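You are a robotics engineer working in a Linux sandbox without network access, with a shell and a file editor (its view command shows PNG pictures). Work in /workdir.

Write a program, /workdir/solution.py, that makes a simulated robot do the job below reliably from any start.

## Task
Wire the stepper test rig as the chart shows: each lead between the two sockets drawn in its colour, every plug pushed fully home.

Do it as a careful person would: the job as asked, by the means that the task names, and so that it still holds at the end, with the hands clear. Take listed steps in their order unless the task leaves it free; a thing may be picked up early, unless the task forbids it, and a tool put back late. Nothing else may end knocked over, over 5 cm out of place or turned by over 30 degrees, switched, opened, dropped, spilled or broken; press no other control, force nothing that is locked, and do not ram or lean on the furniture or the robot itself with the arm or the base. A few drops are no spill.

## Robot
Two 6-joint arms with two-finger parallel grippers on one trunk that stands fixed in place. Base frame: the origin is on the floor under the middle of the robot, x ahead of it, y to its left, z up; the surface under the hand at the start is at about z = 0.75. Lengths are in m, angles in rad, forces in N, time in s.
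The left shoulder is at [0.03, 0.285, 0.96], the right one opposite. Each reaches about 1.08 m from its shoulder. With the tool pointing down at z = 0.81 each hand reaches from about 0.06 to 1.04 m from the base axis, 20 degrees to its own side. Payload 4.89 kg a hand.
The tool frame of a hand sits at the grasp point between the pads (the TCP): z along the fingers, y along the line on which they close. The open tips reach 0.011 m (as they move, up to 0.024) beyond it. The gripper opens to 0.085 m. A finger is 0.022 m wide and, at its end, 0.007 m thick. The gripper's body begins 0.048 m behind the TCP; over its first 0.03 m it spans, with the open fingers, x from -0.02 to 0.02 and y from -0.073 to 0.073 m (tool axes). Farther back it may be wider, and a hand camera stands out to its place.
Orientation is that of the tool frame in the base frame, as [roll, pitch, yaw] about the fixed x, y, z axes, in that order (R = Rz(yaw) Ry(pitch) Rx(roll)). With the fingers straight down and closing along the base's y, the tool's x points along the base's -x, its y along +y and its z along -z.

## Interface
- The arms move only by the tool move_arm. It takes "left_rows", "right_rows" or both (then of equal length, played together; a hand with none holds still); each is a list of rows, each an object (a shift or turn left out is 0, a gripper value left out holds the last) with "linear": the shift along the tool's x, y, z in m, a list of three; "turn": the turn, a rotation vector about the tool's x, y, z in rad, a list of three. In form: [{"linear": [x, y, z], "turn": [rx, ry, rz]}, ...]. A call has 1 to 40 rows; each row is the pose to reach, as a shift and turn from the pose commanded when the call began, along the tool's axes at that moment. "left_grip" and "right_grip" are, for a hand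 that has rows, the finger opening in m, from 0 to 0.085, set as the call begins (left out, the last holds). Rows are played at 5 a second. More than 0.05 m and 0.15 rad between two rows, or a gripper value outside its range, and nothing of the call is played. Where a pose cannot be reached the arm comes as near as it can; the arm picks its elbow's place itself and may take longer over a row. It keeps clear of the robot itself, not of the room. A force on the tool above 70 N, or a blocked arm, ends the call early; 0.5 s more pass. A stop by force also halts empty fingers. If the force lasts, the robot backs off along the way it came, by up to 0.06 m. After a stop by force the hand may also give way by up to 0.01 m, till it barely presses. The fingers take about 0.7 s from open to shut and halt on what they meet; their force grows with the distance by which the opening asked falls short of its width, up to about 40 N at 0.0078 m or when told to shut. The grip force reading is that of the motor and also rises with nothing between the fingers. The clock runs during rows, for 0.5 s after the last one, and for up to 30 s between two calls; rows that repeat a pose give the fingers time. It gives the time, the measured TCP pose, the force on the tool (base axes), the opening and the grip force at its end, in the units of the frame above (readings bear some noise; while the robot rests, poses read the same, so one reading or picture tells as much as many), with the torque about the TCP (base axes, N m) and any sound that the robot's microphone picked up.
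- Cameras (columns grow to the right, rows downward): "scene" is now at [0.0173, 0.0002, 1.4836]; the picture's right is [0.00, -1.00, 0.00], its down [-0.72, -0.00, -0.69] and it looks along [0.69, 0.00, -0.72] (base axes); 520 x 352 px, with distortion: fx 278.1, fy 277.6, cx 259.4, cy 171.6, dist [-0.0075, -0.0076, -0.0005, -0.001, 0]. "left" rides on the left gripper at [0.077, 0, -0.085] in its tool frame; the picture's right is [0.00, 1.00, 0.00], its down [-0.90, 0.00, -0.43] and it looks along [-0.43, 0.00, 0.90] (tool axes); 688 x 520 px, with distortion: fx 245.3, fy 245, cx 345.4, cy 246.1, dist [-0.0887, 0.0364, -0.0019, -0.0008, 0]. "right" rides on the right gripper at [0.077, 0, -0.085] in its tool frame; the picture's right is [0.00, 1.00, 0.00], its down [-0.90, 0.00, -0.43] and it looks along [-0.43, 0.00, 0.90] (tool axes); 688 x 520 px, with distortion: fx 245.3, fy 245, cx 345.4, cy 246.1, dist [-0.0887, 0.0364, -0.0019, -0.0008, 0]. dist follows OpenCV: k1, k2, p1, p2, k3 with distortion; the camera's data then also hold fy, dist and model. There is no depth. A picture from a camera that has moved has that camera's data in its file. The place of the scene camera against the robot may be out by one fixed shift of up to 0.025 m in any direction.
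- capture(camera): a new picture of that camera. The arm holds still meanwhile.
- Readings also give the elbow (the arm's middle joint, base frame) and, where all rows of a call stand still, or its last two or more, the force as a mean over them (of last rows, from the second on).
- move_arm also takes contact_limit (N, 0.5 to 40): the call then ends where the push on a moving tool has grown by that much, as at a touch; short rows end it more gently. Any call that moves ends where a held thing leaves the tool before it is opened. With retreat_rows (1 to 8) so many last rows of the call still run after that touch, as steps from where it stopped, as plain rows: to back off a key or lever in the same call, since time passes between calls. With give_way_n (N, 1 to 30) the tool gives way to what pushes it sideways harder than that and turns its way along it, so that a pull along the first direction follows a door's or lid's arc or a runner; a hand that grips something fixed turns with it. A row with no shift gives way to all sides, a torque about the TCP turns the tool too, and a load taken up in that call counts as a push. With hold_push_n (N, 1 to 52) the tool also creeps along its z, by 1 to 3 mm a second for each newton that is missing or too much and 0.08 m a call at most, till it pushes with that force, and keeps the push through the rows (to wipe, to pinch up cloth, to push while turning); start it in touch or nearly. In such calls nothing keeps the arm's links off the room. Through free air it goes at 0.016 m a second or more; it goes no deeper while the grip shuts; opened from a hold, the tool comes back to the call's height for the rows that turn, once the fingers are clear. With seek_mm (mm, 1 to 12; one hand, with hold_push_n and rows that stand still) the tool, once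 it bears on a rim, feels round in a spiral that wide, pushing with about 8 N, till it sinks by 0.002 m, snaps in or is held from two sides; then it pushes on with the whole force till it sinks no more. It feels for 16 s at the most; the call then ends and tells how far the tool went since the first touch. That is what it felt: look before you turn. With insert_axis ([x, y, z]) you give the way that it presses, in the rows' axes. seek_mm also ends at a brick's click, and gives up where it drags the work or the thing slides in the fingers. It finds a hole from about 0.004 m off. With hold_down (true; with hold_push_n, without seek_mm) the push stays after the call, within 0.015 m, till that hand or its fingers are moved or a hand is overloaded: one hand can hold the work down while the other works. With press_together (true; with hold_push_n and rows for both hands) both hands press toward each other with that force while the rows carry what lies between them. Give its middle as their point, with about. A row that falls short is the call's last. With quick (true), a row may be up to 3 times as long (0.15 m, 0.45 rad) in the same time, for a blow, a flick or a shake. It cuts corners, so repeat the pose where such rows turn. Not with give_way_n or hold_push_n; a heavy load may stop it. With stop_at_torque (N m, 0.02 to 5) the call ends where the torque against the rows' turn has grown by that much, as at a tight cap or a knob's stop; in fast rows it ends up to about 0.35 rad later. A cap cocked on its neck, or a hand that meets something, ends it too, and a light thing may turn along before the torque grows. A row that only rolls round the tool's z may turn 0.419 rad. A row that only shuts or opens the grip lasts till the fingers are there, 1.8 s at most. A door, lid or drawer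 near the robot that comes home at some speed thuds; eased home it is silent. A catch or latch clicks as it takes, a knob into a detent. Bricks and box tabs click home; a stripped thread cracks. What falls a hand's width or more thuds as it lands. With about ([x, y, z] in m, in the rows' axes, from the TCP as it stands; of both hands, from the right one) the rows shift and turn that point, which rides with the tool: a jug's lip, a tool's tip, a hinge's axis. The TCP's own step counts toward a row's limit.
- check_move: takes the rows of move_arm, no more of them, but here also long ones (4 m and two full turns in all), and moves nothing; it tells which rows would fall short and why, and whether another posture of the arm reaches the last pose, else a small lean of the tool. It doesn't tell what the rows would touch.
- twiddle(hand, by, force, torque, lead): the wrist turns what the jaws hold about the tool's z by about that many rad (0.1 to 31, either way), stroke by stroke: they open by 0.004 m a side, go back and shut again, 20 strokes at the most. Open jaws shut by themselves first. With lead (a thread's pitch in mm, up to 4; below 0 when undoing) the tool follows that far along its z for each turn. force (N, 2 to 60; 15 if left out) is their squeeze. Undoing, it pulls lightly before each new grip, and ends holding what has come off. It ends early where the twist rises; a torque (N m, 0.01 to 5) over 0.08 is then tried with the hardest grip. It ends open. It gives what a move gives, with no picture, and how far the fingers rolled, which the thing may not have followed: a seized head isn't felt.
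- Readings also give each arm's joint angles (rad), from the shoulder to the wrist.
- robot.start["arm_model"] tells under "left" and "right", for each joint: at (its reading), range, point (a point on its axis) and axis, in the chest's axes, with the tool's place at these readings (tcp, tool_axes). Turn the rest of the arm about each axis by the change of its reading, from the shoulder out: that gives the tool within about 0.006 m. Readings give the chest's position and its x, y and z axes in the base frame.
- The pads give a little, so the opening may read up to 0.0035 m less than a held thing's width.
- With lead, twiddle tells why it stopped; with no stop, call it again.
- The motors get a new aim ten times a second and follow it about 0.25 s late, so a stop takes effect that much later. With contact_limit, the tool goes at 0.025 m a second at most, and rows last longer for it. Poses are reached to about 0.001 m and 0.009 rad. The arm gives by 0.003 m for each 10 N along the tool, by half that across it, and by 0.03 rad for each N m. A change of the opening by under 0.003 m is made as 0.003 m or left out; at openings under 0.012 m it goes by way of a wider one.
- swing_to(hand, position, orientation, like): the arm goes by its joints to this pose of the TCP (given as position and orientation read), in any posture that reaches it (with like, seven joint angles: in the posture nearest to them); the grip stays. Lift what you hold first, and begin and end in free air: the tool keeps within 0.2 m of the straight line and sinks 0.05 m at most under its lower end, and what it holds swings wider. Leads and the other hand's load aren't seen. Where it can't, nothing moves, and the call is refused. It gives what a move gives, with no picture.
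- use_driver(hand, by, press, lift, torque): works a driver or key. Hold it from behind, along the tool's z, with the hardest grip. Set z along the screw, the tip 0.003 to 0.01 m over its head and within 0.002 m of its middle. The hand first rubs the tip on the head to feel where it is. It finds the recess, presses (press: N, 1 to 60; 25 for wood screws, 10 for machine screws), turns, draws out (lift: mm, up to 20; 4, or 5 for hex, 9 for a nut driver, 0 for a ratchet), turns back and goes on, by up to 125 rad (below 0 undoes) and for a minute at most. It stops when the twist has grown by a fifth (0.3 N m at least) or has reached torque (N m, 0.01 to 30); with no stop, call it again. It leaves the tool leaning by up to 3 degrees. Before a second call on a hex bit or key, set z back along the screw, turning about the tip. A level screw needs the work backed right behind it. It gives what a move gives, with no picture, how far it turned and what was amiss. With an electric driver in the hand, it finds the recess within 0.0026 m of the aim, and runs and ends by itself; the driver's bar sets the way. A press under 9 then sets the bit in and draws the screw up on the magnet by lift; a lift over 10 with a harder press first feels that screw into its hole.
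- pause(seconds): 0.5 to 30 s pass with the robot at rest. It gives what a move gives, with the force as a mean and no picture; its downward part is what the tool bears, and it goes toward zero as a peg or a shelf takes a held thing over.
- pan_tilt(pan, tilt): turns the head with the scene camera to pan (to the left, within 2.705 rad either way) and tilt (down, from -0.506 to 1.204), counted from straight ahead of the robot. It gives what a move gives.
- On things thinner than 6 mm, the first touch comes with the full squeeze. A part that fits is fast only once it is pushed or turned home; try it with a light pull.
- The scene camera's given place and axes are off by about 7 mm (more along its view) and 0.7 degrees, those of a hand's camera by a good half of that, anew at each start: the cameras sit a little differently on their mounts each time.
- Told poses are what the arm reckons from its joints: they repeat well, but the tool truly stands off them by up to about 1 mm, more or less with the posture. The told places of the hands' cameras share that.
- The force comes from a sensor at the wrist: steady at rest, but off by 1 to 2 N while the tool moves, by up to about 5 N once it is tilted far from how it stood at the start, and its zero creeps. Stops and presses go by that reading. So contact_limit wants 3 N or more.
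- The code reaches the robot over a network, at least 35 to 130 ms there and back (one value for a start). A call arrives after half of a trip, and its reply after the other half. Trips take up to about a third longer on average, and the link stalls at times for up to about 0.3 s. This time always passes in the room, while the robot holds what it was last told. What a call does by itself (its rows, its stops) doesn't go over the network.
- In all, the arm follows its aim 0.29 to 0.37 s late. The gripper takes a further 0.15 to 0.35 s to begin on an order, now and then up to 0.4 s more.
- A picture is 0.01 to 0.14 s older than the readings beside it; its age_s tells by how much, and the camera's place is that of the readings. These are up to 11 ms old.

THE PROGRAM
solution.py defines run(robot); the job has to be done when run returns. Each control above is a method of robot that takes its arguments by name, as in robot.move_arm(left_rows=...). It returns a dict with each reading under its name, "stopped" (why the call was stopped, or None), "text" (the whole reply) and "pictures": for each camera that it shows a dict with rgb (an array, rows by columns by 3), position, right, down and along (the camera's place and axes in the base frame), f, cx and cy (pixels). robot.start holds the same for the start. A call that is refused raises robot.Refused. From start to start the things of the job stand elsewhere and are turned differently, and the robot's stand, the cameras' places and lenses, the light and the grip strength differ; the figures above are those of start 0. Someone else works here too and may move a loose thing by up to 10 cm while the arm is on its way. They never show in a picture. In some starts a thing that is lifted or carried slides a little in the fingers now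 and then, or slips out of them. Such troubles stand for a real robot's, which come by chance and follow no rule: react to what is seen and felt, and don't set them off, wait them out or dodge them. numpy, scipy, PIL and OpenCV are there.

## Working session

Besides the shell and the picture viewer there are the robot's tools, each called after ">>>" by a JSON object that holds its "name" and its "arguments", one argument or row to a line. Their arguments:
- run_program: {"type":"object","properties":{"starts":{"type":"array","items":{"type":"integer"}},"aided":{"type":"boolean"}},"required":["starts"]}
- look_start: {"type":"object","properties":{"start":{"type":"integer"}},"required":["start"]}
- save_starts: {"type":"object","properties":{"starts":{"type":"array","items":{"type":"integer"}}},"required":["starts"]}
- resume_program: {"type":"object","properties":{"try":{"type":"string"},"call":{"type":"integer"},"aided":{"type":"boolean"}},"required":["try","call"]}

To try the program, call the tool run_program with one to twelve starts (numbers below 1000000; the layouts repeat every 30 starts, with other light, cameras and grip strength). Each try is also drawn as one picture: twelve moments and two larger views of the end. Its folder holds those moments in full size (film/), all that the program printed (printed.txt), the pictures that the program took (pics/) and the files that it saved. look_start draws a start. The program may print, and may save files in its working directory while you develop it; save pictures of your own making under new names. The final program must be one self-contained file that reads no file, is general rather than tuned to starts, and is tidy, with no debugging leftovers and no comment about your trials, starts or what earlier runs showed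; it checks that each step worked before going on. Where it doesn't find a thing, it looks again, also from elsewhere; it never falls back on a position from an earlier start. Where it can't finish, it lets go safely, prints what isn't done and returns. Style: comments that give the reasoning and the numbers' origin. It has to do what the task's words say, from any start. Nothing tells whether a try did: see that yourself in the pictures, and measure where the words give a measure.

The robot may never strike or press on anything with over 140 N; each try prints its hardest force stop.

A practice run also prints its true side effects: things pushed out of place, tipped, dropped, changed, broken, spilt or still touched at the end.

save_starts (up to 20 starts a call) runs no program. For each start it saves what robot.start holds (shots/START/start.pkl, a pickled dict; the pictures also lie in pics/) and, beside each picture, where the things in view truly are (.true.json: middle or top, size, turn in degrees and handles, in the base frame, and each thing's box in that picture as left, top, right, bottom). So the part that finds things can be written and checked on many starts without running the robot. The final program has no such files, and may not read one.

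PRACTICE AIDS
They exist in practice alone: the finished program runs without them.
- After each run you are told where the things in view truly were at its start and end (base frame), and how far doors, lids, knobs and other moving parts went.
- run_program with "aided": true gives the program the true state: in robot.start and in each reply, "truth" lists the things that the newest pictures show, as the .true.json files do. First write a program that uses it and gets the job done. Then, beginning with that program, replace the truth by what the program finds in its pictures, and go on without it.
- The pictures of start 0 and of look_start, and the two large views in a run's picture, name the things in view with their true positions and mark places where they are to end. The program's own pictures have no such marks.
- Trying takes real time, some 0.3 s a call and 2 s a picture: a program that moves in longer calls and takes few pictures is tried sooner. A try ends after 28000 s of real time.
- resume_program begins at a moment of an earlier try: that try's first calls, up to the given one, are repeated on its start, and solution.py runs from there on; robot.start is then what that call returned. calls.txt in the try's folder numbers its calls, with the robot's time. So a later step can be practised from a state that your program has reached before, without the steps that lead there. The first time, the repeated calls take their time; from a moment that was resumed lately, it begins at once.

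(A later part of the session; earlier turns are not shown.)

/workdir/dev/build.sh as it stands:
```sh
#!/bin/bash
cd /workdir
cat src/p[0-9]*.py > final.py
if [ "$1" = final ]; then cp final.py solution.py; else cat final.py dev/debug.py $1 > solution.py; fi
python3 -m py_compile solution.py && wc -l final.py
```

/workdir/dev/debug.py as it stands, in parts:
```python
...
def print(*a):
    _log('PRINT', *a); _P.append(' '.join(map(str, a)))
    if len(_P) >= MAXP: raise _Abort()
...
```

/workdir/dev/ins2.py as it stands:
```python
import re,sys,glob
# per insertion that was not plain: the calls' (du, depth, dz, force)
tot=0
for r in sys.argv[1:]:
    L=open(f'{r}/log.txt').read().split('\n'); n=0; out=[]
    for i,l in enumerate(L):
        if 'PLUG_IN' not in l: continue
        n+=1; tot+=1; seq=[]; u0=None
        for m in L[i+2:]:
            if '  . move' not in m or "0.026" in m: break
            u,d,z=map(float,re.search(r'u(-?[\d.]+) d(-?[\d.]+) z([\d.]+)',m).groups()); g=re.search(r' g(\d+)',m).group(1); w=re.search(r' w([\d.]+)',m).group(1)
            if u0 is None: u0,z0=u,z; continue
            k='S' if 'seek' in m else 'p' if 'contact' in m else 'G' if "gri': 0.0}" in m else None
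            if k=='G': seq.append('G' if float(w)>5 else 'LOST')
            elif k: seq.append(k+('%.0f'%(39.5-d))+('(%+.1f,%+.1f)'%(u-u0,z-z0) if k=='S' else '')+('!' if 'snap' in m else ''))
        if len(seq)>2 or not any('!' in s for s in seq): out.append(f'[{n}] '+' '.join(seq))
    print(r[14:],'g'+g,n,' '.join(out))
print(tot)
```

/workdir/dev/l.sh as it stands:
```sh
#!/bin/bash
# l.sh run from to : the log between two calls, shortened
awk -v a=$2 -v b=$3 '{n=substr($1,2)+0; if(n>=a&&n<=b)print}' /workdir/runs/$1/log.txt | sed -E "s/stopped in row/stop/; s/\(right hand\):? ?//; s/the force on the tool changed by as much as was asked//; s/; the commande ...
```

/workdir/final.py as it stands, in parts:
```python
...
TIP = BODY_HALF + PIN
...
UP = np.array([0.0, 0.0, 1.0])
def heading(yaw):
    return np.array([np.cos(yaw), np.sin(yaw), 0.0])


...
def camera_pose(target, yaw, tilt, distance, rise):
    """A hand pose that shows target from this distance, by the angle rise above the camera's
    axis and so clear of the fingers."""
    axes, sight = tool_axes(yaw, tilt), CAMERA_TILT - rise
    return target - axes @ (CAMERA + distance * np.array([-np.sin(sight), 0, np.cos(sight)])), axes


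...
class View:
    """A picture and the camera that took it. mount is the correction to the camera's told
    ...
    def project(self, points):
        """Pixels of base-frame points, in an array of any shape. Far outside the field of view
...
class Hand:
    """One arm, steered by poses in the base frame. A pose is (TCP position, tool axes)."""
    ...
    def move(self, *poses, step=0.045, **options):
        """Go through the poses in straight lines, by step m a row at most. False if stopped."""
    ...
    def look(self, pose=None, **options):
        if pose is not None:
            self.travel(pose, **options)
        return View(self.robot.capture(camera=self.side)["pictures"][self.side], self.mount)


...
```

>>> {"name": "run_program", "arguments": {
  "starts": [60,66,67,68,69,70,71,72,74,75,76,78],
  "aided": false
}}

```text
start 60: the program ran to its end; ended at 860 s after 547 calls; force stops 0; side effects: none; picture: runs/013_start60/film.png
truly, at the start (base frame, m): test lead middle [0.567, 0.053, 0.759]; banana plug middle [0.69, 0.072, 0.762], turned -91.0 degrees; banana plug middle [0.689, 0.03, 0.762], turned -91.0 degrees; test lead middle [0.565, -0.115, 0.759]; banana plug middle [0.687, -0.096, 0.762], turned -91.0 degrees; banana plug middle [0.686, -0.138, 0.762], turned -91.0 degrees; test lead middle [0.562, -0.283, 0.759]; banana plug middle [0.684, -0.264, 0.762], turned -91.0 degrees; banana plug middle [0.683, -0.306, 0.762], turned -91.0 degrees; test lead middle [0.56, -0.367, 0.759]; banana plug middle [0.683, -0.348, 0.762], turned -91.0 degrees; banana plug middle [0.682, -0.39, 0.762], turned -91.0 degrees; test lead middle [0.569, 0.137, 0.759]; banana plug middle [0.691, 0.156, 0.762], turned -91.0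 degrees; banana plug middle [0.691, 0.114, 0.762], turned -91.0 degrees; test lead middle [0.566, -0.031, 0.759]
truly, at the end (base frame, m): test lead middle [0.689, 0.05, 0.785]; banana plug middle [0.787, 0.178, 0.8], turned -89.0 degrees; banana plug middle [0.789, -0.078, 0.8], turned -90.0 degrees; test lead middle [0.668, 0.1, 0.778]; banana plug middle [0.787, 0.14, 0.8], turned -90.0 degrees; banana plug middle [0.788, 0.063, 0.8], turned -90.0 degrees; test lead middle [0.669, -0.005, 0.78]; banana plug middle [0.788, 0.025, 0.8], turned -90.0 degrees; banana plug middle [0.789, -0.042, 0.8], turned -89.0 degrees; test lead middle [0.677, -0.199, 0.78]; banana plug middle [0.789, -0.114, 0.8], turned -89.0 degrees; banana plug middle [0.791, -0.282, 0.8], turned -90.0 degrees; test lead middle [0.681, -0.25, 0.784]; banana plug middle [0.789, -0.15, 0.8], turned -89.0 degrees; banana plug middle [0.791, -0.354, 0.8], turned -90.0 degrees; test lead middle [0.674, -0.253, 0.779]
home 14 prints 1 All seven leads are home.

start 66: the program ran to its end; ended at 940 s after 596 calls; force stops 0; side effects: none; picture: runs/013_start66/film.png
truly, at the start (base frame, m): test lead middle [0.459, 0.001, 0.759]; banana plug middle [0.581, 0.024, 0.762], turned -89.0 degrees; banana plug middle [0.581, -0.018, 0.762], turned -89.0 degrees; test lead middle [0.461, -0.167, 0.759]; banana plug middle [0.583, -0.144, 0.762], turned -89.0 degrees; banana plug middle [0.583, -0.186, 0.762], turned -89.0 degrees; test lead middle [0.463, -0.335, 0.759]; banana plug middle [0.585, -0.312, 0.762], turned -89.0 degrees; banana plug middle [0.586, -0.354, 0.762], turned -89.0 degrees; test lead middle [0.464, -0.419, 0.759]; banana plug middle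 [0.586, -0.396, 0.762], turned -89.0 degrees; banana plug middle [0.587, -0.438, 0.762], turned -89.0 degrees; test lead middle [0.457, 0.085, 0.759]; banana plug middle [0.58, 0.108, 0.762], turned -89.0 degrees; banana plug middle [0.58, 0.066, 0.762], turned -89.0 degrees; test lead middle [0.46, -0.083, 0.759]
truly, at the end (base frame, m): test lead middle [0.569, -0.039, 0.785]; banana plug middle [0.666, 0.09, 0.8], turned -89.0 degrees; banana plug middle [0.669, -0.166, 0.8], turned -89.0 degrees; test lead middle [0.548, 0.012, 0.778]; banana plug middle [0.666, 0.052, 0.8], turned -89.0 degrees; banana plug middle [0.667, -0.025, 0.8], turned -89.0 degrees; test lead middle [0.549, -0.095, 0.78]; banana plug middle [0.668, -0.063, 0.8], turned -89.0 degrees; banana plug middle [0.669, -0.13, 0.8], turned -89.0 degrees; test lead middle [0.558, -0.288, 0.78]; banana plug middle [0.67, -0.202, 0.8], turned -89.0 degrees; banana plug middle [0.672, -0.37, 0.8], turned -89.0 degrees; test lead middle [0.562, -0.341, 0.784]; banana plug middle [0.67, -0.238, 0.8], turned -89.0 degrees; banana plug middle [0.673, -0.442, 0.8], turned -89.0 degrees; test lead middle [0.556, -0.341, 0.779]
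home 14 prints 1 All seven leads are home.

start 67: the program ran to its end; ended at 1082 s after 644 calls; force stops 0; side effects: none; picture: runs/013_start67/film.png
truly, at the start (base frame, m): test lead middle [0.427, -0.002, 0.759]; banana plug middle [0.549, 0.019, 0.762], turned -90.0 degrees; banana plug middle [0.549, -0.023, 0.762], turned -90.0 degrees; test lead middle [0.427, -0.17, 0.759]; banana plug middle [0.55, -0.149, 0.762], turned -90.0 degrees; banana plug middle [0.55, -0.191, 0.762], turned -90.0 degrees; test lead middle [0.427, -0.338, 0.759]; banana plug middle [0.55, -0.317, 0.762], turned -90.0 degrees; banana plug middle [0.55, -0.359, 0.762], turned -90.0 degrees; test lead middle [0.427, -0.422, 0.759]; banana plug middle [0.549, -0.401, 0.762], turned -90.0 degrees; banana plug middle [0.55, -0.443, 0.762], turned -90.0 degrees; test lead middle [0.427, 0.082, 0.759]; banana plug middle [0.549, 0.103, 0.762], turned -90.0 degrees; banana plug middle [0.549, 0.061, 0.762], turned -90.0 degrees; test lead middle [0.427, -0.086, 0.759]
truly, at the end (base frame, m): test lead middle [0.52, -0.001, 0.785]; banana plug middle [0.622, 0.125, 0.8], turned -91.0 degrees; banana plug middle [0.615, -0.131, 0.8], turned -92.0 degrees; test lead middle [0.501, 0.056, 0.778]; banana plug middle [0.621, 0.087, 0.8], turned -92.0 degrees; banana plug middle [0.619, 0.01, 0.8], turned -92.0 degrees; test lead middle [0.498, -0.054, 0.78]; banana plug middle [0.618, -0.028, 0.8], turned -92.0 degrees; banana plug middle [0.616, -0.095, 0.8], turned -92.0 degrees; test lead middle [0.548, -0.264, 0.792]; banana plug middle [0.614, -0.167, 0.8], turned -91.0 degrees; banana plug middle [0.61, -0.334, 0.8], turned -92.0 degrees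; test lead middle [0.5, -0.3, 0.789]; banana plug middle [0.613, -0.203, 0.8], turned -91.0 degrees; banana plug middle [0.608, -0.407, 0.8], turned -91.0 degrees; test lead middle [0.553, -0.299, 0.792]
home 14 prints 3 blue lead: the plug did not snap into MOTOR 1

start 68: the program ran to its end; ended at 852 s after 568 calls; force stops 0; side effects: none; picture: runs/013_start68/film.png
truly, at the start (base frame, m): test lead middle [0.477, -0.052, 0.759]; banana plug middle [0.6, -0.031, 0.762], turned -90.0 degrees; banana plug middle [0.6, -0.073, 0.762], turned -90.0 degrees; test lead middle [0.478, -0.22, 0.759]; banana plug middle [0.6, -0.199, 0.762], turned -90.0 degrees; banana plug middle [0.6, -0.241, 0.762], turned -90.0 degrees; test lead middle [0.478, -0.388, 0.759]; banana plug middle [0.6, -0.367, 0.762], turned -90.0 degrees; banana plug middle [0.6, -0.409, 0.762], turned -90.0 degrees; test lead middle [0.477, -0.472, 0.759]; banana plug middle [0.6, -0.451, 0.762], turned -90.0 degrees; banana plug middle [0.6, -0.493, 0.762], turned -90.0 degrees; test lead middle [0.477, 0.032, 0.759]; banana plug middle [0.599, 0.053, 0.762], turned -90.0 degrees; banana plug middle [0.599, 0.011, 0.762], turned -90.0 degrees; test lead middle [0.478, -0.136, 0.759]
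truly, at the end (base frame, m): test lead middle [0.572, -0.015, 0.785]; banana plug middle [0.663, 0.118, 0.8], turned -87.0 degrees; banana plug middle [0.677, -0.138, 0.8], turned -87.0 degrees; test lead middle [0.549, 0.038, 0.778]; banana plug middle [0.665, 0.08, 0.8], turned -87.0 degrees; banana plug middle [0.669, 0.003, 0.8], turned -87.0 degrees; test lead middle [0.554, -0.069, 0.78]; banana plug middle [0.672, -0.035, 0.8], turned -87.0 degrees; banana plug middle [0.675, -0.102, 0.8], turned -87.0 degrees; test lead middle [0.571, -0.263, 0.78]; banana plug middle [0.679, -0.173, 0.8], turned -87.0 degrees; banana plug middle [0.689, -0.341, 0.8], turned -87.0 degrees; test lead middle [0.578, -0.316, 0.784]; banana plug middle [0.681, -0.209, 0.8], turned -87.0 degrees; banana plug middle [0.693, -0.413, 0.8], turned -87.0 degrees; test lead middle [0.571, -0.318, 0.779]
home 14 prints 1 All seven leads are home.

start 69: the program ran to its end; ended at 988 s after 601 calls; force stops 0; side effects: none; picture: runs/013_start69/film.png
truly, at the start (base frame, m): test lead middle [0.427, -0.052, 0.759]; banana plug middle [0.55, -0.031, 0.762], turned -90.0 degrees; banana plug middle [0.55, -0.073, 0.762], turned -90.0 degrees; test lead middle [0.428, -0.22, 0.759]; banana plug middle [0.55, -0.199, 0.762], turned -90.0 degrees; banana plug middle [0.55, -0.241, 0.762], turned -90.0 degrees; test lead middle [0.428, -0.388, 0.759]; banana plug middle [0.55, -0.367, 0.762], turned -90.0 degrees; banana plug middle [0.55, -0.409, 0.762], turned -90.0 degrees; test lead middle [0.427, -0.472, 0.759]; banana plug middle [0.55, -0.451, 0.762], turned -90.0 degrees; banana plug middle [0.55, -0.493, 0.762], turned -90.0 degrees; test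 lead middle [0.427, 0.032, 0.759]; banana plug middle [0.549, 0.053, 0.762], turned -90.0 degrees; banana plug middle [0.549, 0.011, 0.762], turned -90.0 degrees; test lead middle [0.428, -0.136, 0.759]
truly, at the end (base frame, m): test lead middle [0.512, -0.079, 0.785]; banana plug middle [0.609, 0.049, 0.8], turned -89.0 degrees; banana plug middle [0.612, -0.207, 0.8], turned -90.0 degrees; test lead middle [0.491, -0.031, 0.778]; banana plug middle [0.609, 0.011, 0.8], turned -89.0 degrees; banana plug middle [0.61, -0.066, 0.8], turned -89.0 degrees; test lead middle [0.492, -0.134, 0.78]; banana plug middle [0.611, -0.104, 0.8], turned -89.0 degrees; banana plug middle [0.612, -0.171, 0.8], turned -89.0 degrees; test lead middle [0.501, -0.328, 0.781]; banana plug middle [0.613, -0.243, 0.8], turned -89.0 degrees; banana plug middle [0.615, -0.411, 0.8], turned -89.0 degrees; test lead middle [0.506, -0.383, 0.784]; banana plug middle [0.613, -0.279, 0.8], turned -89.0 degrees; banana plug middle [0.616, -0.483, 0.8], turned -90.0 degrees; test lead middle [0.499, -0.376, 0.779]
home 14 prints 2 blue lead: the plug did not snap into MOTOR 1

start 70: the program ran to its end; ended at 1155 s after 676 calls; force stops 0; side effects: none; picture: runs/013_start70/film.png
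truly, at the start (base frame, m): test lead middle [0.522, -0.098, 0.759]; banana plug middle [0.645, -0.08, 0.762], turned -91.0 degrees; banana plug middle [0.644, -0.122, 0.762], turned -91.0 degrees; test lead middle [0.519, -0.266, 0.759]; banana plug middle [0.641, -0.248, 0.762], turned -91.0 degrees; banana plug middle [0.64, -0.29, 0.762], turned -91.0 degrees; test lead middle [0.515, -0.434, 0.759]; banana plug middle [0.638, -0.416, 0.762], turned -91.0 degrees; banana plug middle [0.637, -0.458, 0.762], turned -91.0 degrees; test lead middle [0.513, -0.518, 0.759]; banana plug middle [0.636, -0.499, 0.762], turned -91.0 degrees; banana plug middle [0.635, -0.542, 0.762], turned -91.0 degrees; test lead middle [0.524, -0.014, 0.759]; banana plug middle [0.646, 0.004, 0.762], turned -91.0 degrees; banana plug middle [0.646, -0.038, 0.762], turned -91.0 degrees; test lead middle [0.52, -0.182, 0.759]
truly, at the end (base frame, m): test lead middle [0.642, -0.11, 0.78]; banana plug middle [0.747, 0.015, 0.8], turned -93.0 degrees; banana plug middle [0.731, -0.241, 0.8], turned -94.0 degrees; test lead middle [0.624, -0.056, 0.776]; banana plug middle [0.744, -0.023, 0.8], turned -94.0 degrees; banana plug middle [0.74, -0.1, 0.8], turned -94.0 degrees; test lead middle [0.642, -0.131, 0.787]; banana plug middle [0.737, -0.138, 0.8], turned 86.0 degrees; banana plug middle [0.733, -0.205, 0.8], turned -94.0 degrees; test lead middle [0.61, -0.357, 0.781]; banana plug middle [0.729, -0.277, 0.8], turned -94.0 degrees; banana plug middle [0.719, -0.445, 0.8], turned -93.0 degrees; test lead middle [0.611, -0.408, 0.784]; banana plug middle [0.727, -0.313, 0.8], turned -93.0 degrees; banana plug middle [0.714, -0.516, 0.8], turned -94.0 degrees; test lead middle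 [0.605, -0.405, 0.779]
home 14 prints 7 orange lead: the plug did not snap into AMMETER OUT

start 71: the program ran to its end; ended at 921 s after 602 calls; force stops 0; side effects: none; picture: runs/013_start71/film.png
truly, at the start (base frame, m): test lead middle [0.527, 0.048, 0.759]; banana plug middle [0.649, 0.069, 0.762], turned -90.0 degrees; banana plug middle [0.649, 0.027, 0.762], turned -90.0 degrees; test lead middle [0.527, -0.12, 0.759]; banana plug middle [0.65, -0.099, 0.762], turned -90.0 degrees; banana plug middle [0.65, -0.141, 0.762], turned -90.0 degrees; test lead middle [0.527, -0.288, 0.759]; banana plug middle [0.65, -0.267, 0.762], turned -90.0 degrees; banana plug middle [0.65, -0.309, 0.762], turned -90.0 degrees; test lead middle [0.527, -0.372, 0.759]; banana plug middle [0.649, -0.351, 0.762], turned -90.0 degrees; banana plug middle [0.65, -0.393, 0.762], turned -90.0 degrees; test lead middle [0.527, 0.132, 0.759]; banana plug middle [0.649, 0.153, 0.762], turned -90.0 degrees; banana plug middle [0.649, 0.111, 0.762], turned -90.0 degrees; test lead middle [0.527, -0.036, 0.759]
truly, at the end (base frame, m): test lead middle [0.631, -0.019, 0.785]; banana plug middle [0.724, 0.112, 0.8], turned -87.0 degrees; banana plug middle [0.736, -0.144, 0.8], turned -88.0 degrees; test lead middle [0.609, 0.03, 0.778]; banana plug middle [0.726, 0.074, 0.8], turned -87.0 degrees; banana plug middle [0.729, -0.003, 0.8], turned -87.0 degrees; test lead middle [0.613, -0.074, 0.78]; banana plug middle [0.731, -0.041, 0.8], turned -87.0 degrees; banana plug middle [0.734, -0.108, 0.8], turned -88.0 degrees; test lead middle [0.628, -0.267, 0.78]; banana plug middle [0.737, -0.18, 0.8], turned -87.0 degrees; banana plug middle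 [0.745, -0.347, 0.8], turned -87.0 degrees; test lead middle [0.634, -0.321, 0.784]; banana plug middle [0.739, -0.216, 0.8], turned -87.0 degrees; banana plug middle [0.748, -0.419, 0.8], turned -88.0 degrees; test lead middle [0.628, -0.319, 0.778]
home 14 prints 1 All seven leads are home.

start 72: the program ran to its end; ended at 916 s after 568 calls; force stops 0; side effects: none; picture: runs/013_start72/film.png
truly, at the start (base frame, m): test lead middle [0.427, -0.052, 0.759]; banana plug middle [0.55, -0.031, 0.762], turned -90.0 degrees; banana plug middle [0.55, -0.073, 0.762], turned -90.0 degrees; test lead middle [0.428, -0.22, 0.759]; banana plug middle [0.55, -0.199, 0.762], turned -90.0 degrees; banana plug middle [0.55, -0.241, 0.762], turned -90.0 degrees; test lead middle [0.428, -0.388, 0.759]; banana plug middle [0.55, -0.367, 0.762], turned -90.0 degrees; banana plug middle [0.55, -0.409, 0.762], turned -90.0 degrees; test lead middle [0.427, -0.472, 0.759]; banana plug middle [0.55, -0.451, 0.762], turned -90.0 degrees; banana plug middle [0.55, -0.493, 0.762], turned -90.0 degrees; test lead middle [0.427, 0.032, 0.759]; banana plug middle [0.549, 0.053, 0.762], turned -90.0 degrees; banana plug middle [0.549, 0.011, 0.762], turned -90.0 degrees; test lead middle [0.428, -0.136, 0.759]
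truly, at the end (base frame, m): test lead middle [0.534, -0.071, 0.785]; banana plug middle [0.63, 0.058, 0.8], turned -89.0 degrees; banana plug middle [0.636, -0.198, 0.8], turned -89.0 degrees; test lead middle [0.513, -0.022, 0.778]; banana plug middle [0.631, 0.02, 0.8], turned -89.0 degrees; banana plug middle [0.632, -0.057, 0.8], turned -89.0 degrees; test lead middle [0.515, -0.125, 0.78]; banana plug middle [0.633, -0.095, 0.8], turned -89.0 degrees; banana plug middle [0.635, -0.162, 0.8], turned -89.0 degrees; test lead middle [0.525, -0.32, 0.78]; banana plug middle [0.636, -0.234, 0.8], turned -89.0 degrees; banana plug middle [0.64, -0.402, 0.8], turned -89.0 degrees; test lead middle [0.542, -0.371, 0.787]; banana plug middle [0.637, -0.27, 0.8], turned -89.0 degrees; banana plug middle [0.642, -0.474, 0.8], turned -89.0 degrees; test lead middle [0.524, -0.371, 0.778]
home 14 prints 1 All seven leads are home.

start 74: the program ran to its end; ended at 971 s after 610 calls; force stops 0; side effects: none; picture: runs/013_start74/film.png
truly, at the start (base frame, m): test lead middle [0.427, -0.052, 0.759]; banana plug middle [0.549, -0.031, 0.762], turned -90.0 degrees; banana plug middle [0.549, -0.073, 0.762], turned -90.0 degrees; test lead middle [0.427, -0.22, 0.759]; banana plug middle [0.55, -0.199, 0.762], turned -90.0 degrees; banana plug middle [0.55, -0.241, 0.762], turned -90.0 degrees; test lead middle [0.427, -0.388, 0.759]; banana plug middle [0.55, -0.367, 0.762], turned -90.0 degrees; banana plug middle [0.55, -0.409, 0.762], turned -90.0 degrees; test lead middle [0.427, -0.472, 0.759]; banana plug middle [0.549, -0.451, 0.762], turned -90.0 degrees; banana plug middle [0.55, -0.493, 0.762], turned -90.0 degrees; test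 lead middle [0.427, 0.032, 0.759]; banana plug middle [0.549, 0.053, 0.762], turned -90.0 degrees; banana plug middle [0.549, 0.011, 0.762], turned -90.0 degrees; test lead middle [0.427, -0.136, 0.759]
truly, at the end (base frame, m): test lead middle [0.52, -0.099, 0.785]; banana plug middle [0.625, 0.024, 0.8], turned -92.0 degrees; banana plug middle [0.613, -0.232, 0.8], turned -93.0 degrees; test lead middle [0.502, -0.048, 0.778]; banana plug middle [0.623, -0.014, 0.8], turned -93.0 degrees; banana plug middle [0.619, -0.091, 0.8], turned -93.0 degrees; test lead middle [0.497, -0.153, 0.78]; banana plug middle [0.618, -0.129, 0.8], turned -93.0 degrees; banana plug middle [0.615, -0.196, 0.8], turned -93.0 degrees; test lead middle [0.495, -0.346, 0.78]; banana plug middle [0.612, -0.268, 0.8], turned -92.0 degrees; banana plug middle [0.604, -0.435, 0.8], turned -93.0 degrees; test lead middle [0.496, -0.401, 0.784]; banana plug middle [0.61, -0.304, 0.8], turned -92.0 degrees; banana plug middle [0.601, -0.507, 0.8], turned -93.0 degrees; test lead middle [0.49, -0.399, 0.779]
home 14 prints 1 All seven leads are home.

start 75: the program ran to its end; ended at 872 s after 561 calls; force stops 0; side effects: none; picture: runs/013_start75/film.png
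truly, at the start (base frame, m): test lead middle [0.477, 0.048, 0.759]; banana plug middle [0.599, 0.069, 0.762], turned -90.0 degrees; banana plug middle [0.599, 0.027, 0.762], turned -90.0 degrees; test lead middle [0.477, -0.12, 0.759]; banana plug middle [0.6, -0.099, 0.762], turned -90.0 degrees; banana plug middle [0.6, -0.141, 0.762], turned -90.0 degrees; test lead middle [0.478, -0.288, 0.759]; banana plug middle [0.6, -0.267, 0.762], turned -90.0 degrees; banana plug middle [0.6, -0.309, 0.762], turned -90.0 degrees; test lead middle [0.477, -0.372, 0.759]; banana plug middle [0.6, -0.351, 0.762], turned -90.0 degrees; banana plug middle [0.6, -0.393, 0.762], turned -90.0 degrees; test lead middle [0.477, 0.132, 0.759]; banana plug middle [0.599, 0.153, 0.762], turned -90.0 degrees; banana plug middle [0.599, 0.111, 0.762], turned -90.0 degrees; test lead middle [0.477, -0.036, 0.759]
truly, at the end (base frame, m): test lead middle [0.592, 0.042, 0.785]; banana plug middle [0.687, 0.171, 0.8], turned -88.0 degrees; banana plug middle [0.695, -0.084, 0.8], turned -88.0 degrees; test lead middle [0.571, 0.09, 0.778]; banana plug middle [0.688, 0.134, 0.8], turned -88.0 degrees; banana plug middle [0.691, 0.057, 0.8], turned -88.0 degrees; test lead middle [0.574, -0.013, 0.78]; banana plug middle [0.692, 0.019, 0.8], turned -88.0 degrees; banana plug middle [0.694, -0.048, 0.8], turned -88.0 degrees; test lead middle [0.586, -0.207, 0.78]; banana plug middle [0.696, -0.12, 0.8], turned -88.0 degrees; banana plug middle [0.701, -0.288, 0.8], turned -88.0 degrees; test lead middle [0.591, -0.26, 0.784]; banana plug middle [0.697, -0.156, 0.8], turned -88.0 degrees; banana plug middle [0.704, -0.36, 0.8], turned -88.0 degrees; test lead middle [0.585, -0.259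, 0.779]
home 14 prints 1 All seven leads are home.

start 76: the program ran to its end; ended at 904 s after 585 calls; force stops 0; side effects: none; picture: runs/013_start76/film.png
truly, at the start (base frame, m): test lead middle [0.511, 0.05, 0.759]; banana plug middle [0.633, 0.072, 0.762], turned -90.0 degrees; banana plug middle [0.633, 0.03, 0.762], turned -90.0 degrees; test lead middle [0.512, -0.118, 0.759]; banana plug middle [0.634, -0.096, 0.762], turned -90.0 degrees; banana plug middle [0.634, -0.138, 0.762], turned -90.0 degrees; test lead middle [0.514, -0.286, 0.759]; banana plug middle [0.635, -0.264, 0.762], turned -90.0 degrees; banana plug middle [0.636, -0.306, 0.762], turned -90.0 degrees; test lead middle [0.514, -0.37, 0.759]; banana plug middle [0.636, -0.348, 0.762], turned -90.0 degrees; banana plug middle [0.636, -0.39, 0.762], turned -90.0 degrees; test lead middle [0.51, 0.134, 0.759]; banana plug middle [0.632, 0.156, 0.762], turned -90.0 degrees; banana plug middle [0.632, 0.114, 0.762], turned -90.0 degrees; test lead middle [0.512, -0.034, 0.759]
truly, at the end (base frame, m): test lead middle [0.623, 0.011, 0.785]; banana plug middle [0.725, 0.135, 0.8], turned -92.0 degrees; banana plug middle [0.717, -0.121, 0.8], turned -92.0 degrees; test lead middle [0.604, 0.061, 0.778]; banana plug middle [0.724, 0.097, 0.8], turned -92.0 degrees; banana plug middle [0.721, 0.02, 0.8], turned -92.0 degrees; test lead middle [0.6, -0.044, 0.78]; banana plug middle [0.72, -0.018, 0.8], turned -92.0 degrees; banana plug middle [0.718, -0.085, 0.8], turned -92.0 degrees; test lead middle [0.6, -0.239, 0.78]; banana plug middle [0.716, -0.157, 0.8], turned -92.0 degrees; banana plug middle [0.71, -0.325, 0.8], turned -92.0 degrees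; test lead middle [0.602, -0.29, 0.784]; banana plug middle [0.715, -0.193, 0.8], turned -92.0 degrees; banana plug middle [0.708, -0.397, 0.8], turned -92.0 degrees; test lead middle [0.596, -0.289, 0.778]
home 14 prints 2 black lead: the plug did not snap into DRIVER GND

start 78: the program ran to its end; ended at 922 s after 570 calls; force stops 0; side effects: none; picture: runs/013_start78/film.png
truly, at the start (base frame, m): test lead middle [0.469, 0.004, 0.759]; banana plug middle [0.592, 0.024, 0.762], turned -91.0 degrees; banana plug middle [0.591, -0.018, 0.762], turned -91.0 degrees; test lead middle [0.468, -0.164, 0.759]; banana plug middle [0.59, -0.144, 0.762], turned -91.0 degrees; banana plug middle [0.59, -0.186, 0.762], turned -91.0 degrees; test lead middle [0.467, -0.332, 0.759]; banana plug middle [0.589, -0.312, 0.762], turned -91.0 degrees; banana plug middle [0.588, -0.354, 0.762], turned -91.0 degrees; test lead middle [0.465, -0.416, 0.759]; banana plug middle [0.588, -0.396, 0.762], turned -91.0 degrees; banana plug middle [0.588, -0.438, 0.762], turned -91.0 degrees; test lead middle [0.47, 0.088, 0.759]; banana plug middle [0.593, 0.108, 0.762], turned -91.0 degrees; banana plug middle [0.592, 0.066, 0.762], turned -91.0 degrees; test lead middle [0.469, -0.08, 0.759]
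truly, at the end (base frame, m): test lead middle [0.562, -0.023, 0.785]; banana plug middle [0.665, 0.102, 0.8], turned -92.0 degrees; banana plug middle [0.657, -0.153, 0.8], turned -92.0 degrees; test lead middle [0.544, 0.028, 0.778]; banana plug middle [0.664, 0.064, 0.8], turned -92.0 degrees; banana plug middle [0.661, -0.012, 0.8], turned -92.0 degrees; test lead middle [0.54, -0.077, 0.78]; banana plug middle [0.66, -0.05, 0.8], turned -92.0 degrees; banana plug middle [0.658, -0.117, 0.8], turned -92.0 degrees; test lead middle [0.54, -0.274, 0.781]; banana plug middle [0.656, -0.189, 0.8], turned -92.0 degrees; banana plug middle [0.651, -0.357, 0.8], turned -92.0 degrees; test lead middle [0.542, -0.324, 0.784]; banana plug middle [0.655, -0.225, 0.8], turned -91.0 degrees; banana plug middle [0.648, -0.429, 0.8], turned -92.0 degrees; test lead middle [0.536, -0.32, 0.779]
home 14 prints 1 All seven leads are home.
```

```bash
cd /workdir; for r in runs/013_*; do grep -h PRINT $r/log.txt | grep -v "All seven" | cut -c1-110 | sed "s/^/${r:14} /"; done; python3 dev/ins2.py runs/013_*; ls runs/013_start70/film
```

```text
67 c420 t711 PRINT blue lead: the plug did not snap into MOTOR 1
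67 c441 t762 PRINT blue lead: the plug did not snap into MOTOR 1
69 c403 t686 PRINT blue lead: the plug did not snap into MOTOR 1
70 c366 t624 PRINT orange lead: the plug did not snap into AMMETER OUT
70 c389 t666 PRINT orange lead: the plug is not in the fingers
70 c398 t679 PRINT orange lead: the plug is not in the fingers
70 c430 t749 PRINT orange lead: the plug is not in the fingers
70 c439 t765 PRINT orange lead: the plug is not in the fingers
70 c449 t784 PRINT orange lead: the orange cord is not in the fingers
76 c321 t518 PRINT black lead: the plug did not snap into DRIVER GND
60 g25 14 [4] p0 S5(+1.3,-5.7) p10 G p13 G p16! [7] p3 S11(-2.6,+0.7) G p14 G p18! [12] p1 S11(-1.6,+0.4) G p16! [13] p8 p13 G p13!
66 g36 14 [1] p-0 S11(-0.6,+0.7) G p13 G p16! [11] p10 p13 G p18!
67 g28 16 [3] p2 S12(+0.9,+0.0) G p18! [8] p3 S14(-0.5,+0.7) G p19! [11] p2 S21(-0.2,-2.1) G p23 G p23 G p24 [12] p5 S5(-2.0,+5.0) p6 [14] p3 S12(-0.7,+0.4) G p19!
68 g40 14 [1] p10 p11 G p17!
69 g33 15 [1] p-0 S13(-2.9,-0.5) G p18! [11] p0 S4(+0.8,-5.6) p5
70 g32 15 [1] p0 S11(-2.3,+1.3) G p18! [3] p-1 S10(-0.3,+2.5) G p13 G p17! [9] p2 S8(+5.6,-2.3) p14 G p17 G p20 G p20 [11] p11 p13 G p18!
71 g29 14 [2] p10 p12 G p17! [6] p11 p15 G p20!
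72 g36 14 [3] p3 S14(+0.9,+0.0) G p19!
74 g27 14 [3] p2 S12(+0.7,+1.4) G p18! [5] p2 S10(-0.4,-1.0) G p14 G p15! [7] p4 S13(+0.3,-1.2) G p18! [10] p8 p11 G p13! [12] p-1 S10(+0.3,+0.2) G p16!
75 g38 14 [7] p2 S14(-0.8,+0.1) G p19!
76 g31 15 [8] p-0 S4(+0.5,-4.2) p6
78 g42 14 [1] p-0 S13(-2.4,-0.1) G p18! [5] p0 S12(+1.5,+0.2) G p18!
173
00_0s.png
01_39s.png
02_76s.png
03_131s.png
04_197s.png
05_273s.png
06_382s.png
07_529s.png
08_693s.png
09_857s.png
10_1002s.png
11_1155s.png
```

View /workdir/runs/013_start70/film.png

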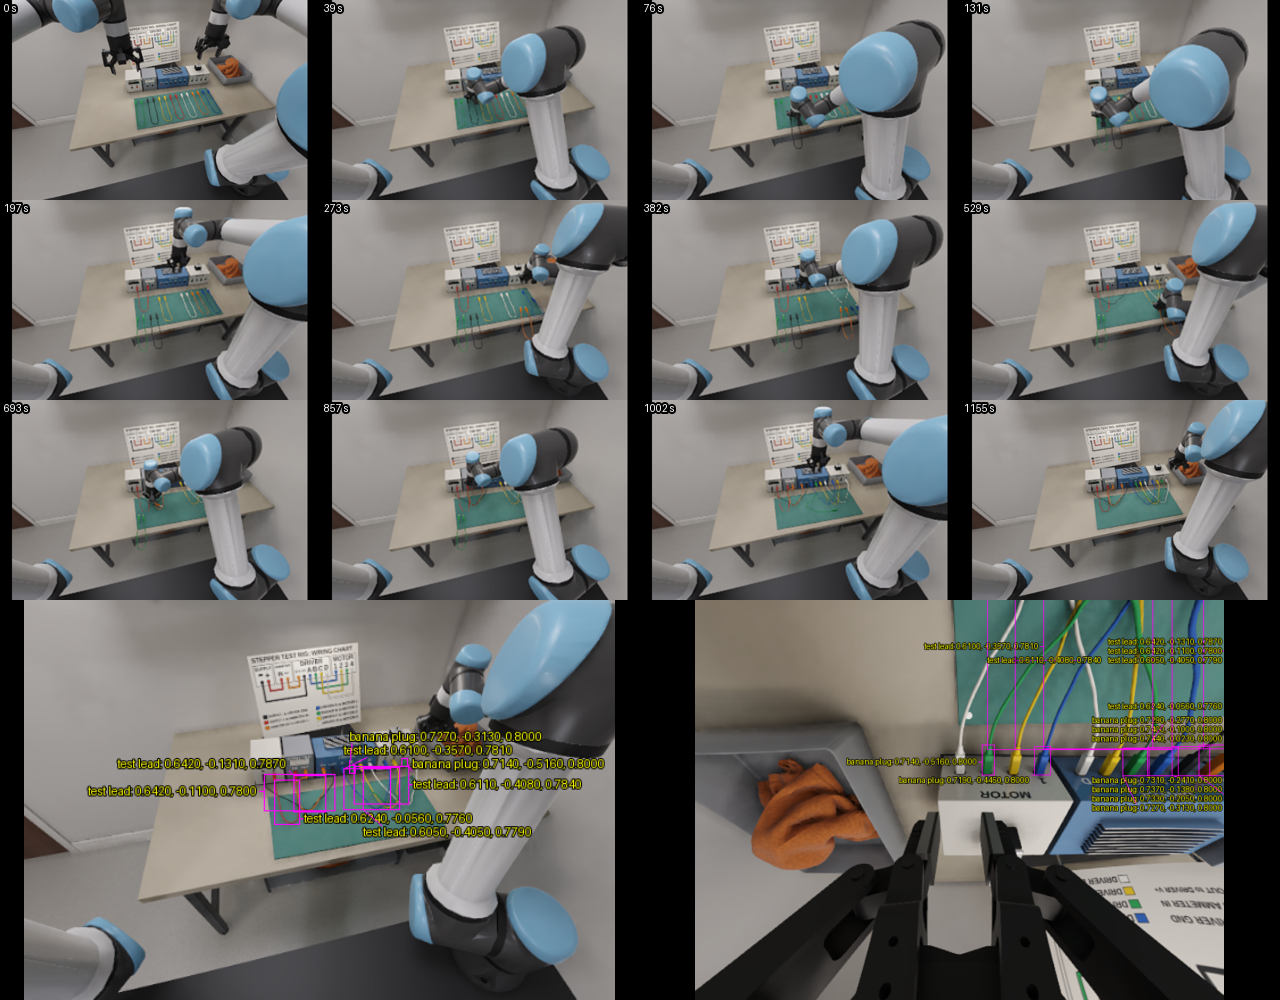

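```bash
cd /workdir; dev/l.sh 013_start70 336 366 175 | grep -v "pic\b" | sed 's/it sank and bears again, or is held from two sides/SANK/'; echo; dev/l.sh 013_start69 386 403 175| sed 's/it sank and bears again, or is held from two sides/SANK/'
```

```text
c336 1 {g: 0.0} u37.0 d260.6 z783.1 F [-0.4 -0.1 -0.1] w12.4 g32 
c336 pick tilt 15 [ 7.5 21.1  0. ]
c336 PLUG_IN (3,[u-29 d254])
c337 20  u132.3 d51.5 z821.2 F [0.1 0.  0. ] w12.1 g34 
c338 1  u130.5 d48.9 z821.2 F [-0.4 -0.1 -0.2] w12.1 g33 
c339 1  u131.1 d43.5 z822.2 F [-0.4 -0.4  0.1] w12.1 g32 
c340 4 {cl: 9} u130.9 d37.8 z821.7 F [-0.3 -0.3  0. ] w12.1 g33 stop 4 
c341 2 {hold_push: 11, seek_mm: 5} u136.1 d31.0 z818.9 F [-6.6 -2.1 -1.3] w12.1 g33 
c342 1  u136.6 d31.0 z821.1 F [-5.9 -0.5 -2. ] w12.1 g33 
c343 2 {cl: 12} u136.8 d25.5 z820.9 F [-8.6  0.4 -2.5] w12.1 g32 
c344 1  u136.7 d25.7 z822.9 F [-1.2 -0.4 -0.3] w12.1 g33 
c345 1 {g: 0.019} u136.7 d25.7 z822.9 F [-0.2 -0.1 -0.2] w18.7 g0 
c346 1  u136.8 d25.4 z821.2 F [-0.1 -0.2 -0.5] w18.7 g0 
c347 1 {g: 0.0} u136.9 d25.4 z821.2 F [ 0.2 -0.5 -0.6] w12.1 g33 
c348 1  u136.8 d25.4 z821.2 F [ 0.1 -0.3 -0.4] w12.1 g33 
c349 3 {cl: 19} u136.7 d22.2 z820.9 F [-0.3 -0.4  0.1] w12.1 g33 stop 3 
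c350 1 {g: 0.019} u136.8 d22.5 z820.9 F [-0.1 -0.1 -0.1] w18.7 g0 
c351 1  u136.8 d22.5 z821.8 F [-0.1 -0.1 -0.1] w18.7 g0 
c352 1 {g: 0.0} u136.8 d22.5 z821.9 F [-0.3  0.  -0.4] w12.1 g32 
c353 1  u136.8 d22.5 z821.9 F [-0.1  0.  -0.3] w12.1 g33 
c354 3 {cl: 21} u136.9 d19.6 z820.3 F [-18.   -0.4  -0.5] w12.1 g33 
c355 1  u136.9 d19.7 z821.2 F [-0.1 -0.2  0.1] w12.1 g33 
c356 1 {g: 0.019} u136.6 d20.3 z821.4 F [ 0.1 -0.8 -0.2] w18.7 g0 
c357 1  u136.6 d20.3 z821.4 F [ 0.1 -0.5 -0.3] w18.7 g0 
c358 1 {g: 0.0} u136.6 d20.3 z821.4 F [ 0.  -0.5 -0.3] w12.1 g32 
c359 1  u136.6 d20.3 z821.4 F [ 0.2 -0.6 -0.3] w12.1 g33 
c360 2 {cl: 25} u137.0 d19.9 z821.3 F [-18.   -1.    1.8] w12.1 g33 
c361 1  u137.3 d20.6 z821.2 F [-0.2 -0.3 -0.1] w12.1 g33 
c362 3  u136.8 d49.4 z821.2 F [0.7 0.2 0. ] w12.1 g33 
c362 LAY_DOWN ([u132 d185])
c363 7  u132.8 d193.0 z799.3 F [1.5 0.3 9.1] w12.1 g33 
c364 1 {cl: 6} u133.3 d194.5 z797.2 F [-1.5  0.3  5.2] w12.1 g32 stop 1 
c365 1 {g: 0.026} u133.1 d194.9 z797.5 F [-0.1  0.2 -0.1] w25.9 g0 
c366 3  u131.6 d211.4 z863.8 F [ 0.1  0.2 -0.5] w25.9 g0 
c366 PRINT orange lead: the plug did not snap into AMMETER OUT

c386   pic 68
c386 loose_plugs (blue) -> (([u-102 d252],7deg,0.83),([u-252 d247],-12deg,0.89))
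c386 next_move (blue) -> (blue,([u-252 d247],-12deg,0.89),10,[u-102 d252])
c387 8  u-252.2 d216.8 z854.4 F [ 0.  -1.1  0.8] w25.9 g0 
c388   pic 69
c389 4 {g: 0.026} u-251.9 d254.5 z803.8 F [-0.4 -1.3  0.6] w25.9 g0 
c390 1 {cl: 6} u-252.0 d254.8 z782.8 F [-0.6 -1.3  1.3] w25.9 g0 
c391 1 {g: 0.0} u-251.9 d254.8 z782.8 F [-0.6 -0.9  1.3] w12.0 g33 
c391 pick tilt 5 [ 7.1 20.8  0. ]
c391 PLUG_IN (10,[u-102 d252])
c392 17  u-177.9 d51.2 z821.8 F [-0.5 -0.8  1.1] w12.0 g33 
c393 1  u-176.7 d47.6 z820.8 F [-0.3 -1.1  0.8] w12.0 g32 
c394 1  u-176.6 d43.5 z821.0 F [-0.6 -1.   0.9] w12.0 g33 
c395 4 {cl: 9} u-177.2 d39.5 z820.8 F [-1.6 -1.3  0.5] w12.0 g33 stop 4 
c396 2 {hold_push: 11, seek_mm: 5} u-175.9 d35.7 z815.2 F [-2.8 -1.7  0.5] w12.0 g33 stop 2 SANK
c397 1  u-176.2 d35.9 z817.8 F [-0.6 -2.4 -7. ] w12.0 g33 
c398 3 {cl: 12} u-176.0 d34.1 z818.8 F [-1.5 -1.3 -2.8] w12.0 g33 stop 3 
c399 2  u-176.0 d49.9 z820.7 F [ 0.  -0.8  0.4] w12.0 g33 
c399 LAY_DOWN ([u-175 d213])
c400 12  u-175.7 d221.0 z794.8 F [ 0.  -0.7  0.8] w12.0 g32 
c401 1 {cl: 6} u-174.5 d220.6 z788.4 F [-0.3 -0.9  1.6] w12.0 g33 stop 1 
c402 1 {g: 0.026} u-174.5 d220.7 z788.4 F [-0.3 -0.9  0.8] w25.9 g0 
c403 3  u-174.7 d226.5 z858.6 F [-0.3 -1.2  0.5] w25.9 g0 
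c403 PRINT blue lead: the plug did not snap into MOTOR 1
```

```bash
cd /workdir; dev/l.sh 013_start67 386 441 150 | sed 's/it sank and bears again, or is held from two sides/SANK/'
```

```text
c386 7 {g: 0.026} u0.3 d133.4 z1025.5 F [ 0.  -0.4 -0.2] w26.0 g0 
c387   pic 68
c387 loose_plugs (blue) -> (([u-105 d250],17deg,0.87),([u-175 d246],-2deg,0.89))
c387 next_move (blue) -> (blue,([u-175 d246],-2deg,0.89),10,[u-105 d250])
c388 6  u-174.5 d218.6 z856.0 F [-0.4  0.5  0.2] w26.0 g0 
c389   pic 69
c390 3 {g: 0.026} u-176.7 d254.5 z802.7 F [-0.1  0.4  0.1] w26.0 g0 
c391 1 {cl: 6} u-175.4 d254.8 z783.7 F [-0.2  0.   0.6] w26.0 g0 
c392 1 {g: 0.0} u-175.4 d254.9 z783.8 F [-0.5  0.   0.6] w12.0 g29 
c392 pick tilt 5 [ 7.1 21.7  0. ]
c392 PLUG_IN (10,[u-105 d250])
c393 20  u-174.3 d51.0 z821.0 F [-0.2  0.1  0.4] w12.0 g29 
c394 1  u-174.6 d47.8 z822.8 F [-0.4  0.  -0.2] w12.0 g29 
c395 1  u-174.8 d43.6 z822.8 F [-0.9  0.2  0. ] w12.0 g29 
c396 4 {cl: 9} u-173.9 d37.9 z821.5 F [-0.1 -0.2  0. ] w12.0 g29 stop 4 
c397 2 {hold_push: 11, seek_mm: 5} u-174.8 d18.8 z820.7 F [-1.4 -0.1  0.3] w12.0 g29 stop 2 SANK
c398 1 {g: 0.019} u-174.8 d18.8 z820.7 F [-0.5 -0.1  0.5] w18.8 g0 
c399 1  u-174.8 d18.8 z820.7 F [-0.6 -0.3  0.2] w18.8 g0 
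c400 1 {g: 0.0} u-174.8 d18.8 z820.7 F [-0.5 -0.1  0.4] w12.0 g29 
c401 1  u-174.7 d18.8 z820.7 F [-0.5  0.1  0.3] w12.0 g29 
c402 2 {cl: 19} u-174.9 d16.7 z819.9 F [-10.1  -0.2   0.4] w12.0 g29 
c403 1  u-175.0 d16.8 z821.0 F [-1.6  0.   0.3] w12.0 g29 
c404 1 {g: 0.019} u-174.9 d16.8 z821.1 F [-0.7  0.1  0.4] w18.8 g0 
c405 1  u-174.9 d16.8 z821.1 F [-0.5  0.   0.3] w18.8 g0 
c406 1 {g: 0.0} u-174.9 d16.8 z821.1 F [-0.5  0.   0.5] w12.0 g29 
c407 1  u-174.9 d16.8 z821.1 F [-0.4  0.1  0.5] w12.0 g29 
c408 1 {cl: 21} u-175.1 d16.3 z821.0 F [-9.3 -0.2  1.6] w12.0 g28 
c409 1  u-175.1 d16.5 z820.9 F [-1.9 -0.1  0.2] w12.0 g29 
c410 1 {g: 0.019} u-175.1 d16.5 z821.0 F [-0.7  0.   0.5] w18.8 g0 
c411 1  u-175.1 d16.5 z820.9 F [-0.6  0.   0.3] w18.8 g0 
c412 1 {g: 0.0} u-174.8 d16.5 z821.8 F [-0.8  0.   0.4] w12.0 g29 
c413 1  u-174.8 d16.5 z821.8 F [-0.8 -0.2  0.1] w12.0 g29 
c414 1 {cl: 25} u-175.0 d16.0 z821.7 F [-9.2 -0.3  1.3] w12.0 g29 
c415 1  u-174.9 d16.8 z821.7 F [-0.1  0.1  0.3] w12.0 g28 
c416 4  u-175.2 d49.7 z821.5 F [0.5 0.4 0.7] w12.0 g29 
c416 LAY_DOWN ([u-215 d217])
c417 12  u-214.1 d221.0 z801.8 F [ 6.6  1.9 20.2] w12.0 g29 
c418 1 {cl: 6} u-214.3 d222.0 z799.3 F [1.2 0.6 2.5] w12.0 g28 stop 1 
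c419 1 {g: 0.026} u-214.2 d223.1 z799.8 F [0.1 0.2 0.2] w26.0 g0 
c420 3  u-213.8 d229.8 z869.4 F [ 0.   0.  -0.3] w26.0 g0 
c420 PRINT blue lead: the plug did not snap into MOTOR 1
c421 1 {g: 0.026} u-213.8 d229.7 z869.3 F [ 0.1  0.  -0.2] w26.0 g0 
c422 3  u-214.4 d235.7 z939.3 F [-0.1  0.3  0. ] w26.0 g0 
c423 6 {g: 0.026} u1.0 d134.7 z1024.9 F [ 0.2 -0.3  0.4] w26.0 g0 
c424   pic 70
c424 loose_plugs (blue) -> (([u-86 d249],66deg,0.84),([u-239 d198],-59deg,0.76))
c424 next_move (blue) -> (blue,([u-239 d198],-59deg,0.76),10,[u-86 d249])
c425 7  u-239.2 d169.0 z855.2 F [-0.3  0.8 -0.3] w26.0 g0 
c426   pic 71
c427 8 {g: 0.0225} u-232.4 d202.1 z803.5 F [-0.2  0.6  0.3] w22.8 g0 
c428 1 {cl: 6} u-232.2 d202.3 z783.3 F [-0.3  0.2  0.4] w22.8 g0 
c429 1 {g: 0.0} u-232.2 d202.4 z783.4 F [0.  0.5 0.6] w12.0 g29 
c429 pick tilt 15 [ 6.7 21.3  0. ]
c429 PLUG_IN (10,[u-86 d249])
c430 17  u-173.7 d51.4 z821.8 F [-1.1  0.1  0.2] w12.0 g29 
c431 1  u-174.9 d47.3 z821.9 F [-1.2  0.3  0. ] w12.0 g29 
c432 1  u-174.3 d43.1 z822.1 F [-1.5  0.4 -0.3] w12.0 g28 
c433 4 {cl: 9} u-174.5 d34.7 z821.4 F [-2.5  0.3 -0.2] w12.0 g29 stop 4 
c434 2 {hold_push: 11, seek_mm: 5} u-176.9 d34.3 z826.9 F [-10.    4.    0.6] w12.0 g29 
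c435 1  u-177.8 d34.6 z821.5 F [-7.6  1.2  2.5] w12.0 g29 
c436 4 {cl: 12} u-178.0 d33.7 z821.2 F [-2.5  0.2  0.2] w12.0 g29 stop 3 
c437 2  u-178.1 d49.4 z821.2 F [-0.4  0.  -0.1] w12.0 g29 
c437 LAY_DOWN ([u-145 d229])
c438 12  u-144.9 d235.2 z794.7 F [ 2.  -0.1  0.6] w12.0 g28 
c439 1 {cl: 6} u-144.9 d234.7 z788.5 F [ 1.8 -0.1  4.2] w12.0 g29 stop 1 
c440 1 {g: 0.026} u-145.2 d235.2 z788.5 F [ 0.4 -0.4  1.3] w26.0 g0 
c441 3  u-145.1 d253.9 z855.4 F [-0.5  0.3 -0.8] w26.0 g0 
c441 PRINT blue lead: the plug did not snap into MOTOR 1
```

```bash
cd /workdir; dev/l.sh 013_start76 305 316 120; cat > dev/x_side.py <<'E'

def run(robot):
    import builtins
    h = Hand(robot, 'right'); l = Hand(robot, 'left')
    a = h.look().rgb
    yaw = np.arctan2(-h.axes[1, 0], -h.axes[0, 0])
    target = h.position - 0.021 * UP + 0.007 * heading(yaw)
    p, A = camera_pose(target, yaw - 1.15, 1.0, 0.26, 0.22)
    l.move((p + 0.15 * UP, A), (p, A))
    b = l.look().rgb
    c = View(robot.capture(camera='left')['pictures']['left']).project(np.array([target, target + TIP * heading(yaw)]))
    x, y = c[0].astype(int)
    A_ = cv2.resize(a[230:410, 255:435], None, fx=3, fy=3, interpolation=cv2.INTER_CUBIC)
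    B_ = cv2.resize(b[max(y - 60, 0):max(y - 60, 0) + 120, x - 60:x + 60], None, fx=4.5, fy=4.5, interpolation=cv2.INTER_CUBIC)
    cv2.imwrite('side.png', np.clip(np.hstack([A_, B_])[::-1, ::-1, ::-1] * 1.3, 0, 255).astype(np.uint8))
    builtins.print(c, l.stopped)
E
dev/build.sh dev/x_side.py
```

```text
c305 6  u170.9 d211.2 z856.7 F [-0.2 -0.4 -0.2] w26.0 g0 
c306   pic 57
c307 9 {g: 0.026} u179.6 d244.6 z803.3 F [-0.2 -0.2 -0.3] w26.0 g0 
c308 1 {cl: 6} u179.7 d244.7 z782.8 F [-1.  -0.1  0. ] w26.0 g0 
c309 1 {g: 0.0} u179.7 d244.7 z782.8 F [-1.1 -0.4  0.1] w12.1 g31 
c309 pick tilt 15 [ 7.3 20.8  0. ]
c309 PLUG_IN (5,None)
c310 20  u28.7 d51.9 z821.9 F [-0.6 -0.5  0.6] w12.1 g31 
c311 1  u29.7 d48.0 z821.7 F [-0.4 -0.2 -0.2] w12.1 g31 
c312 1  u29.8 d43.9 z820.4 F [-0.1 -0.6 -0.1] w12.1 g31 
c313 4 {cl: 9} u29.9 d39.9 z820.2 F [-0.9 -0.2  0. ] w12.1 g30 stop 4 
c314 2 {hold_push: 11, seek_mm: 5} u30.2 d35.0 z817.5 F [-2.1 -0.6 -0.1] w12.1 g31 stop 2 it sank and bears again, or is
c315 1  u30.3 d35.7 z818.0 F [-2.3 -0.1 -5.5] w12.1 g31 
c316 3 {cl: 12} u30.0 d33.4 z818.4 F [-2.  -0.6 -3.9] w12.1 g31 stop 3 
1289 final.py
```

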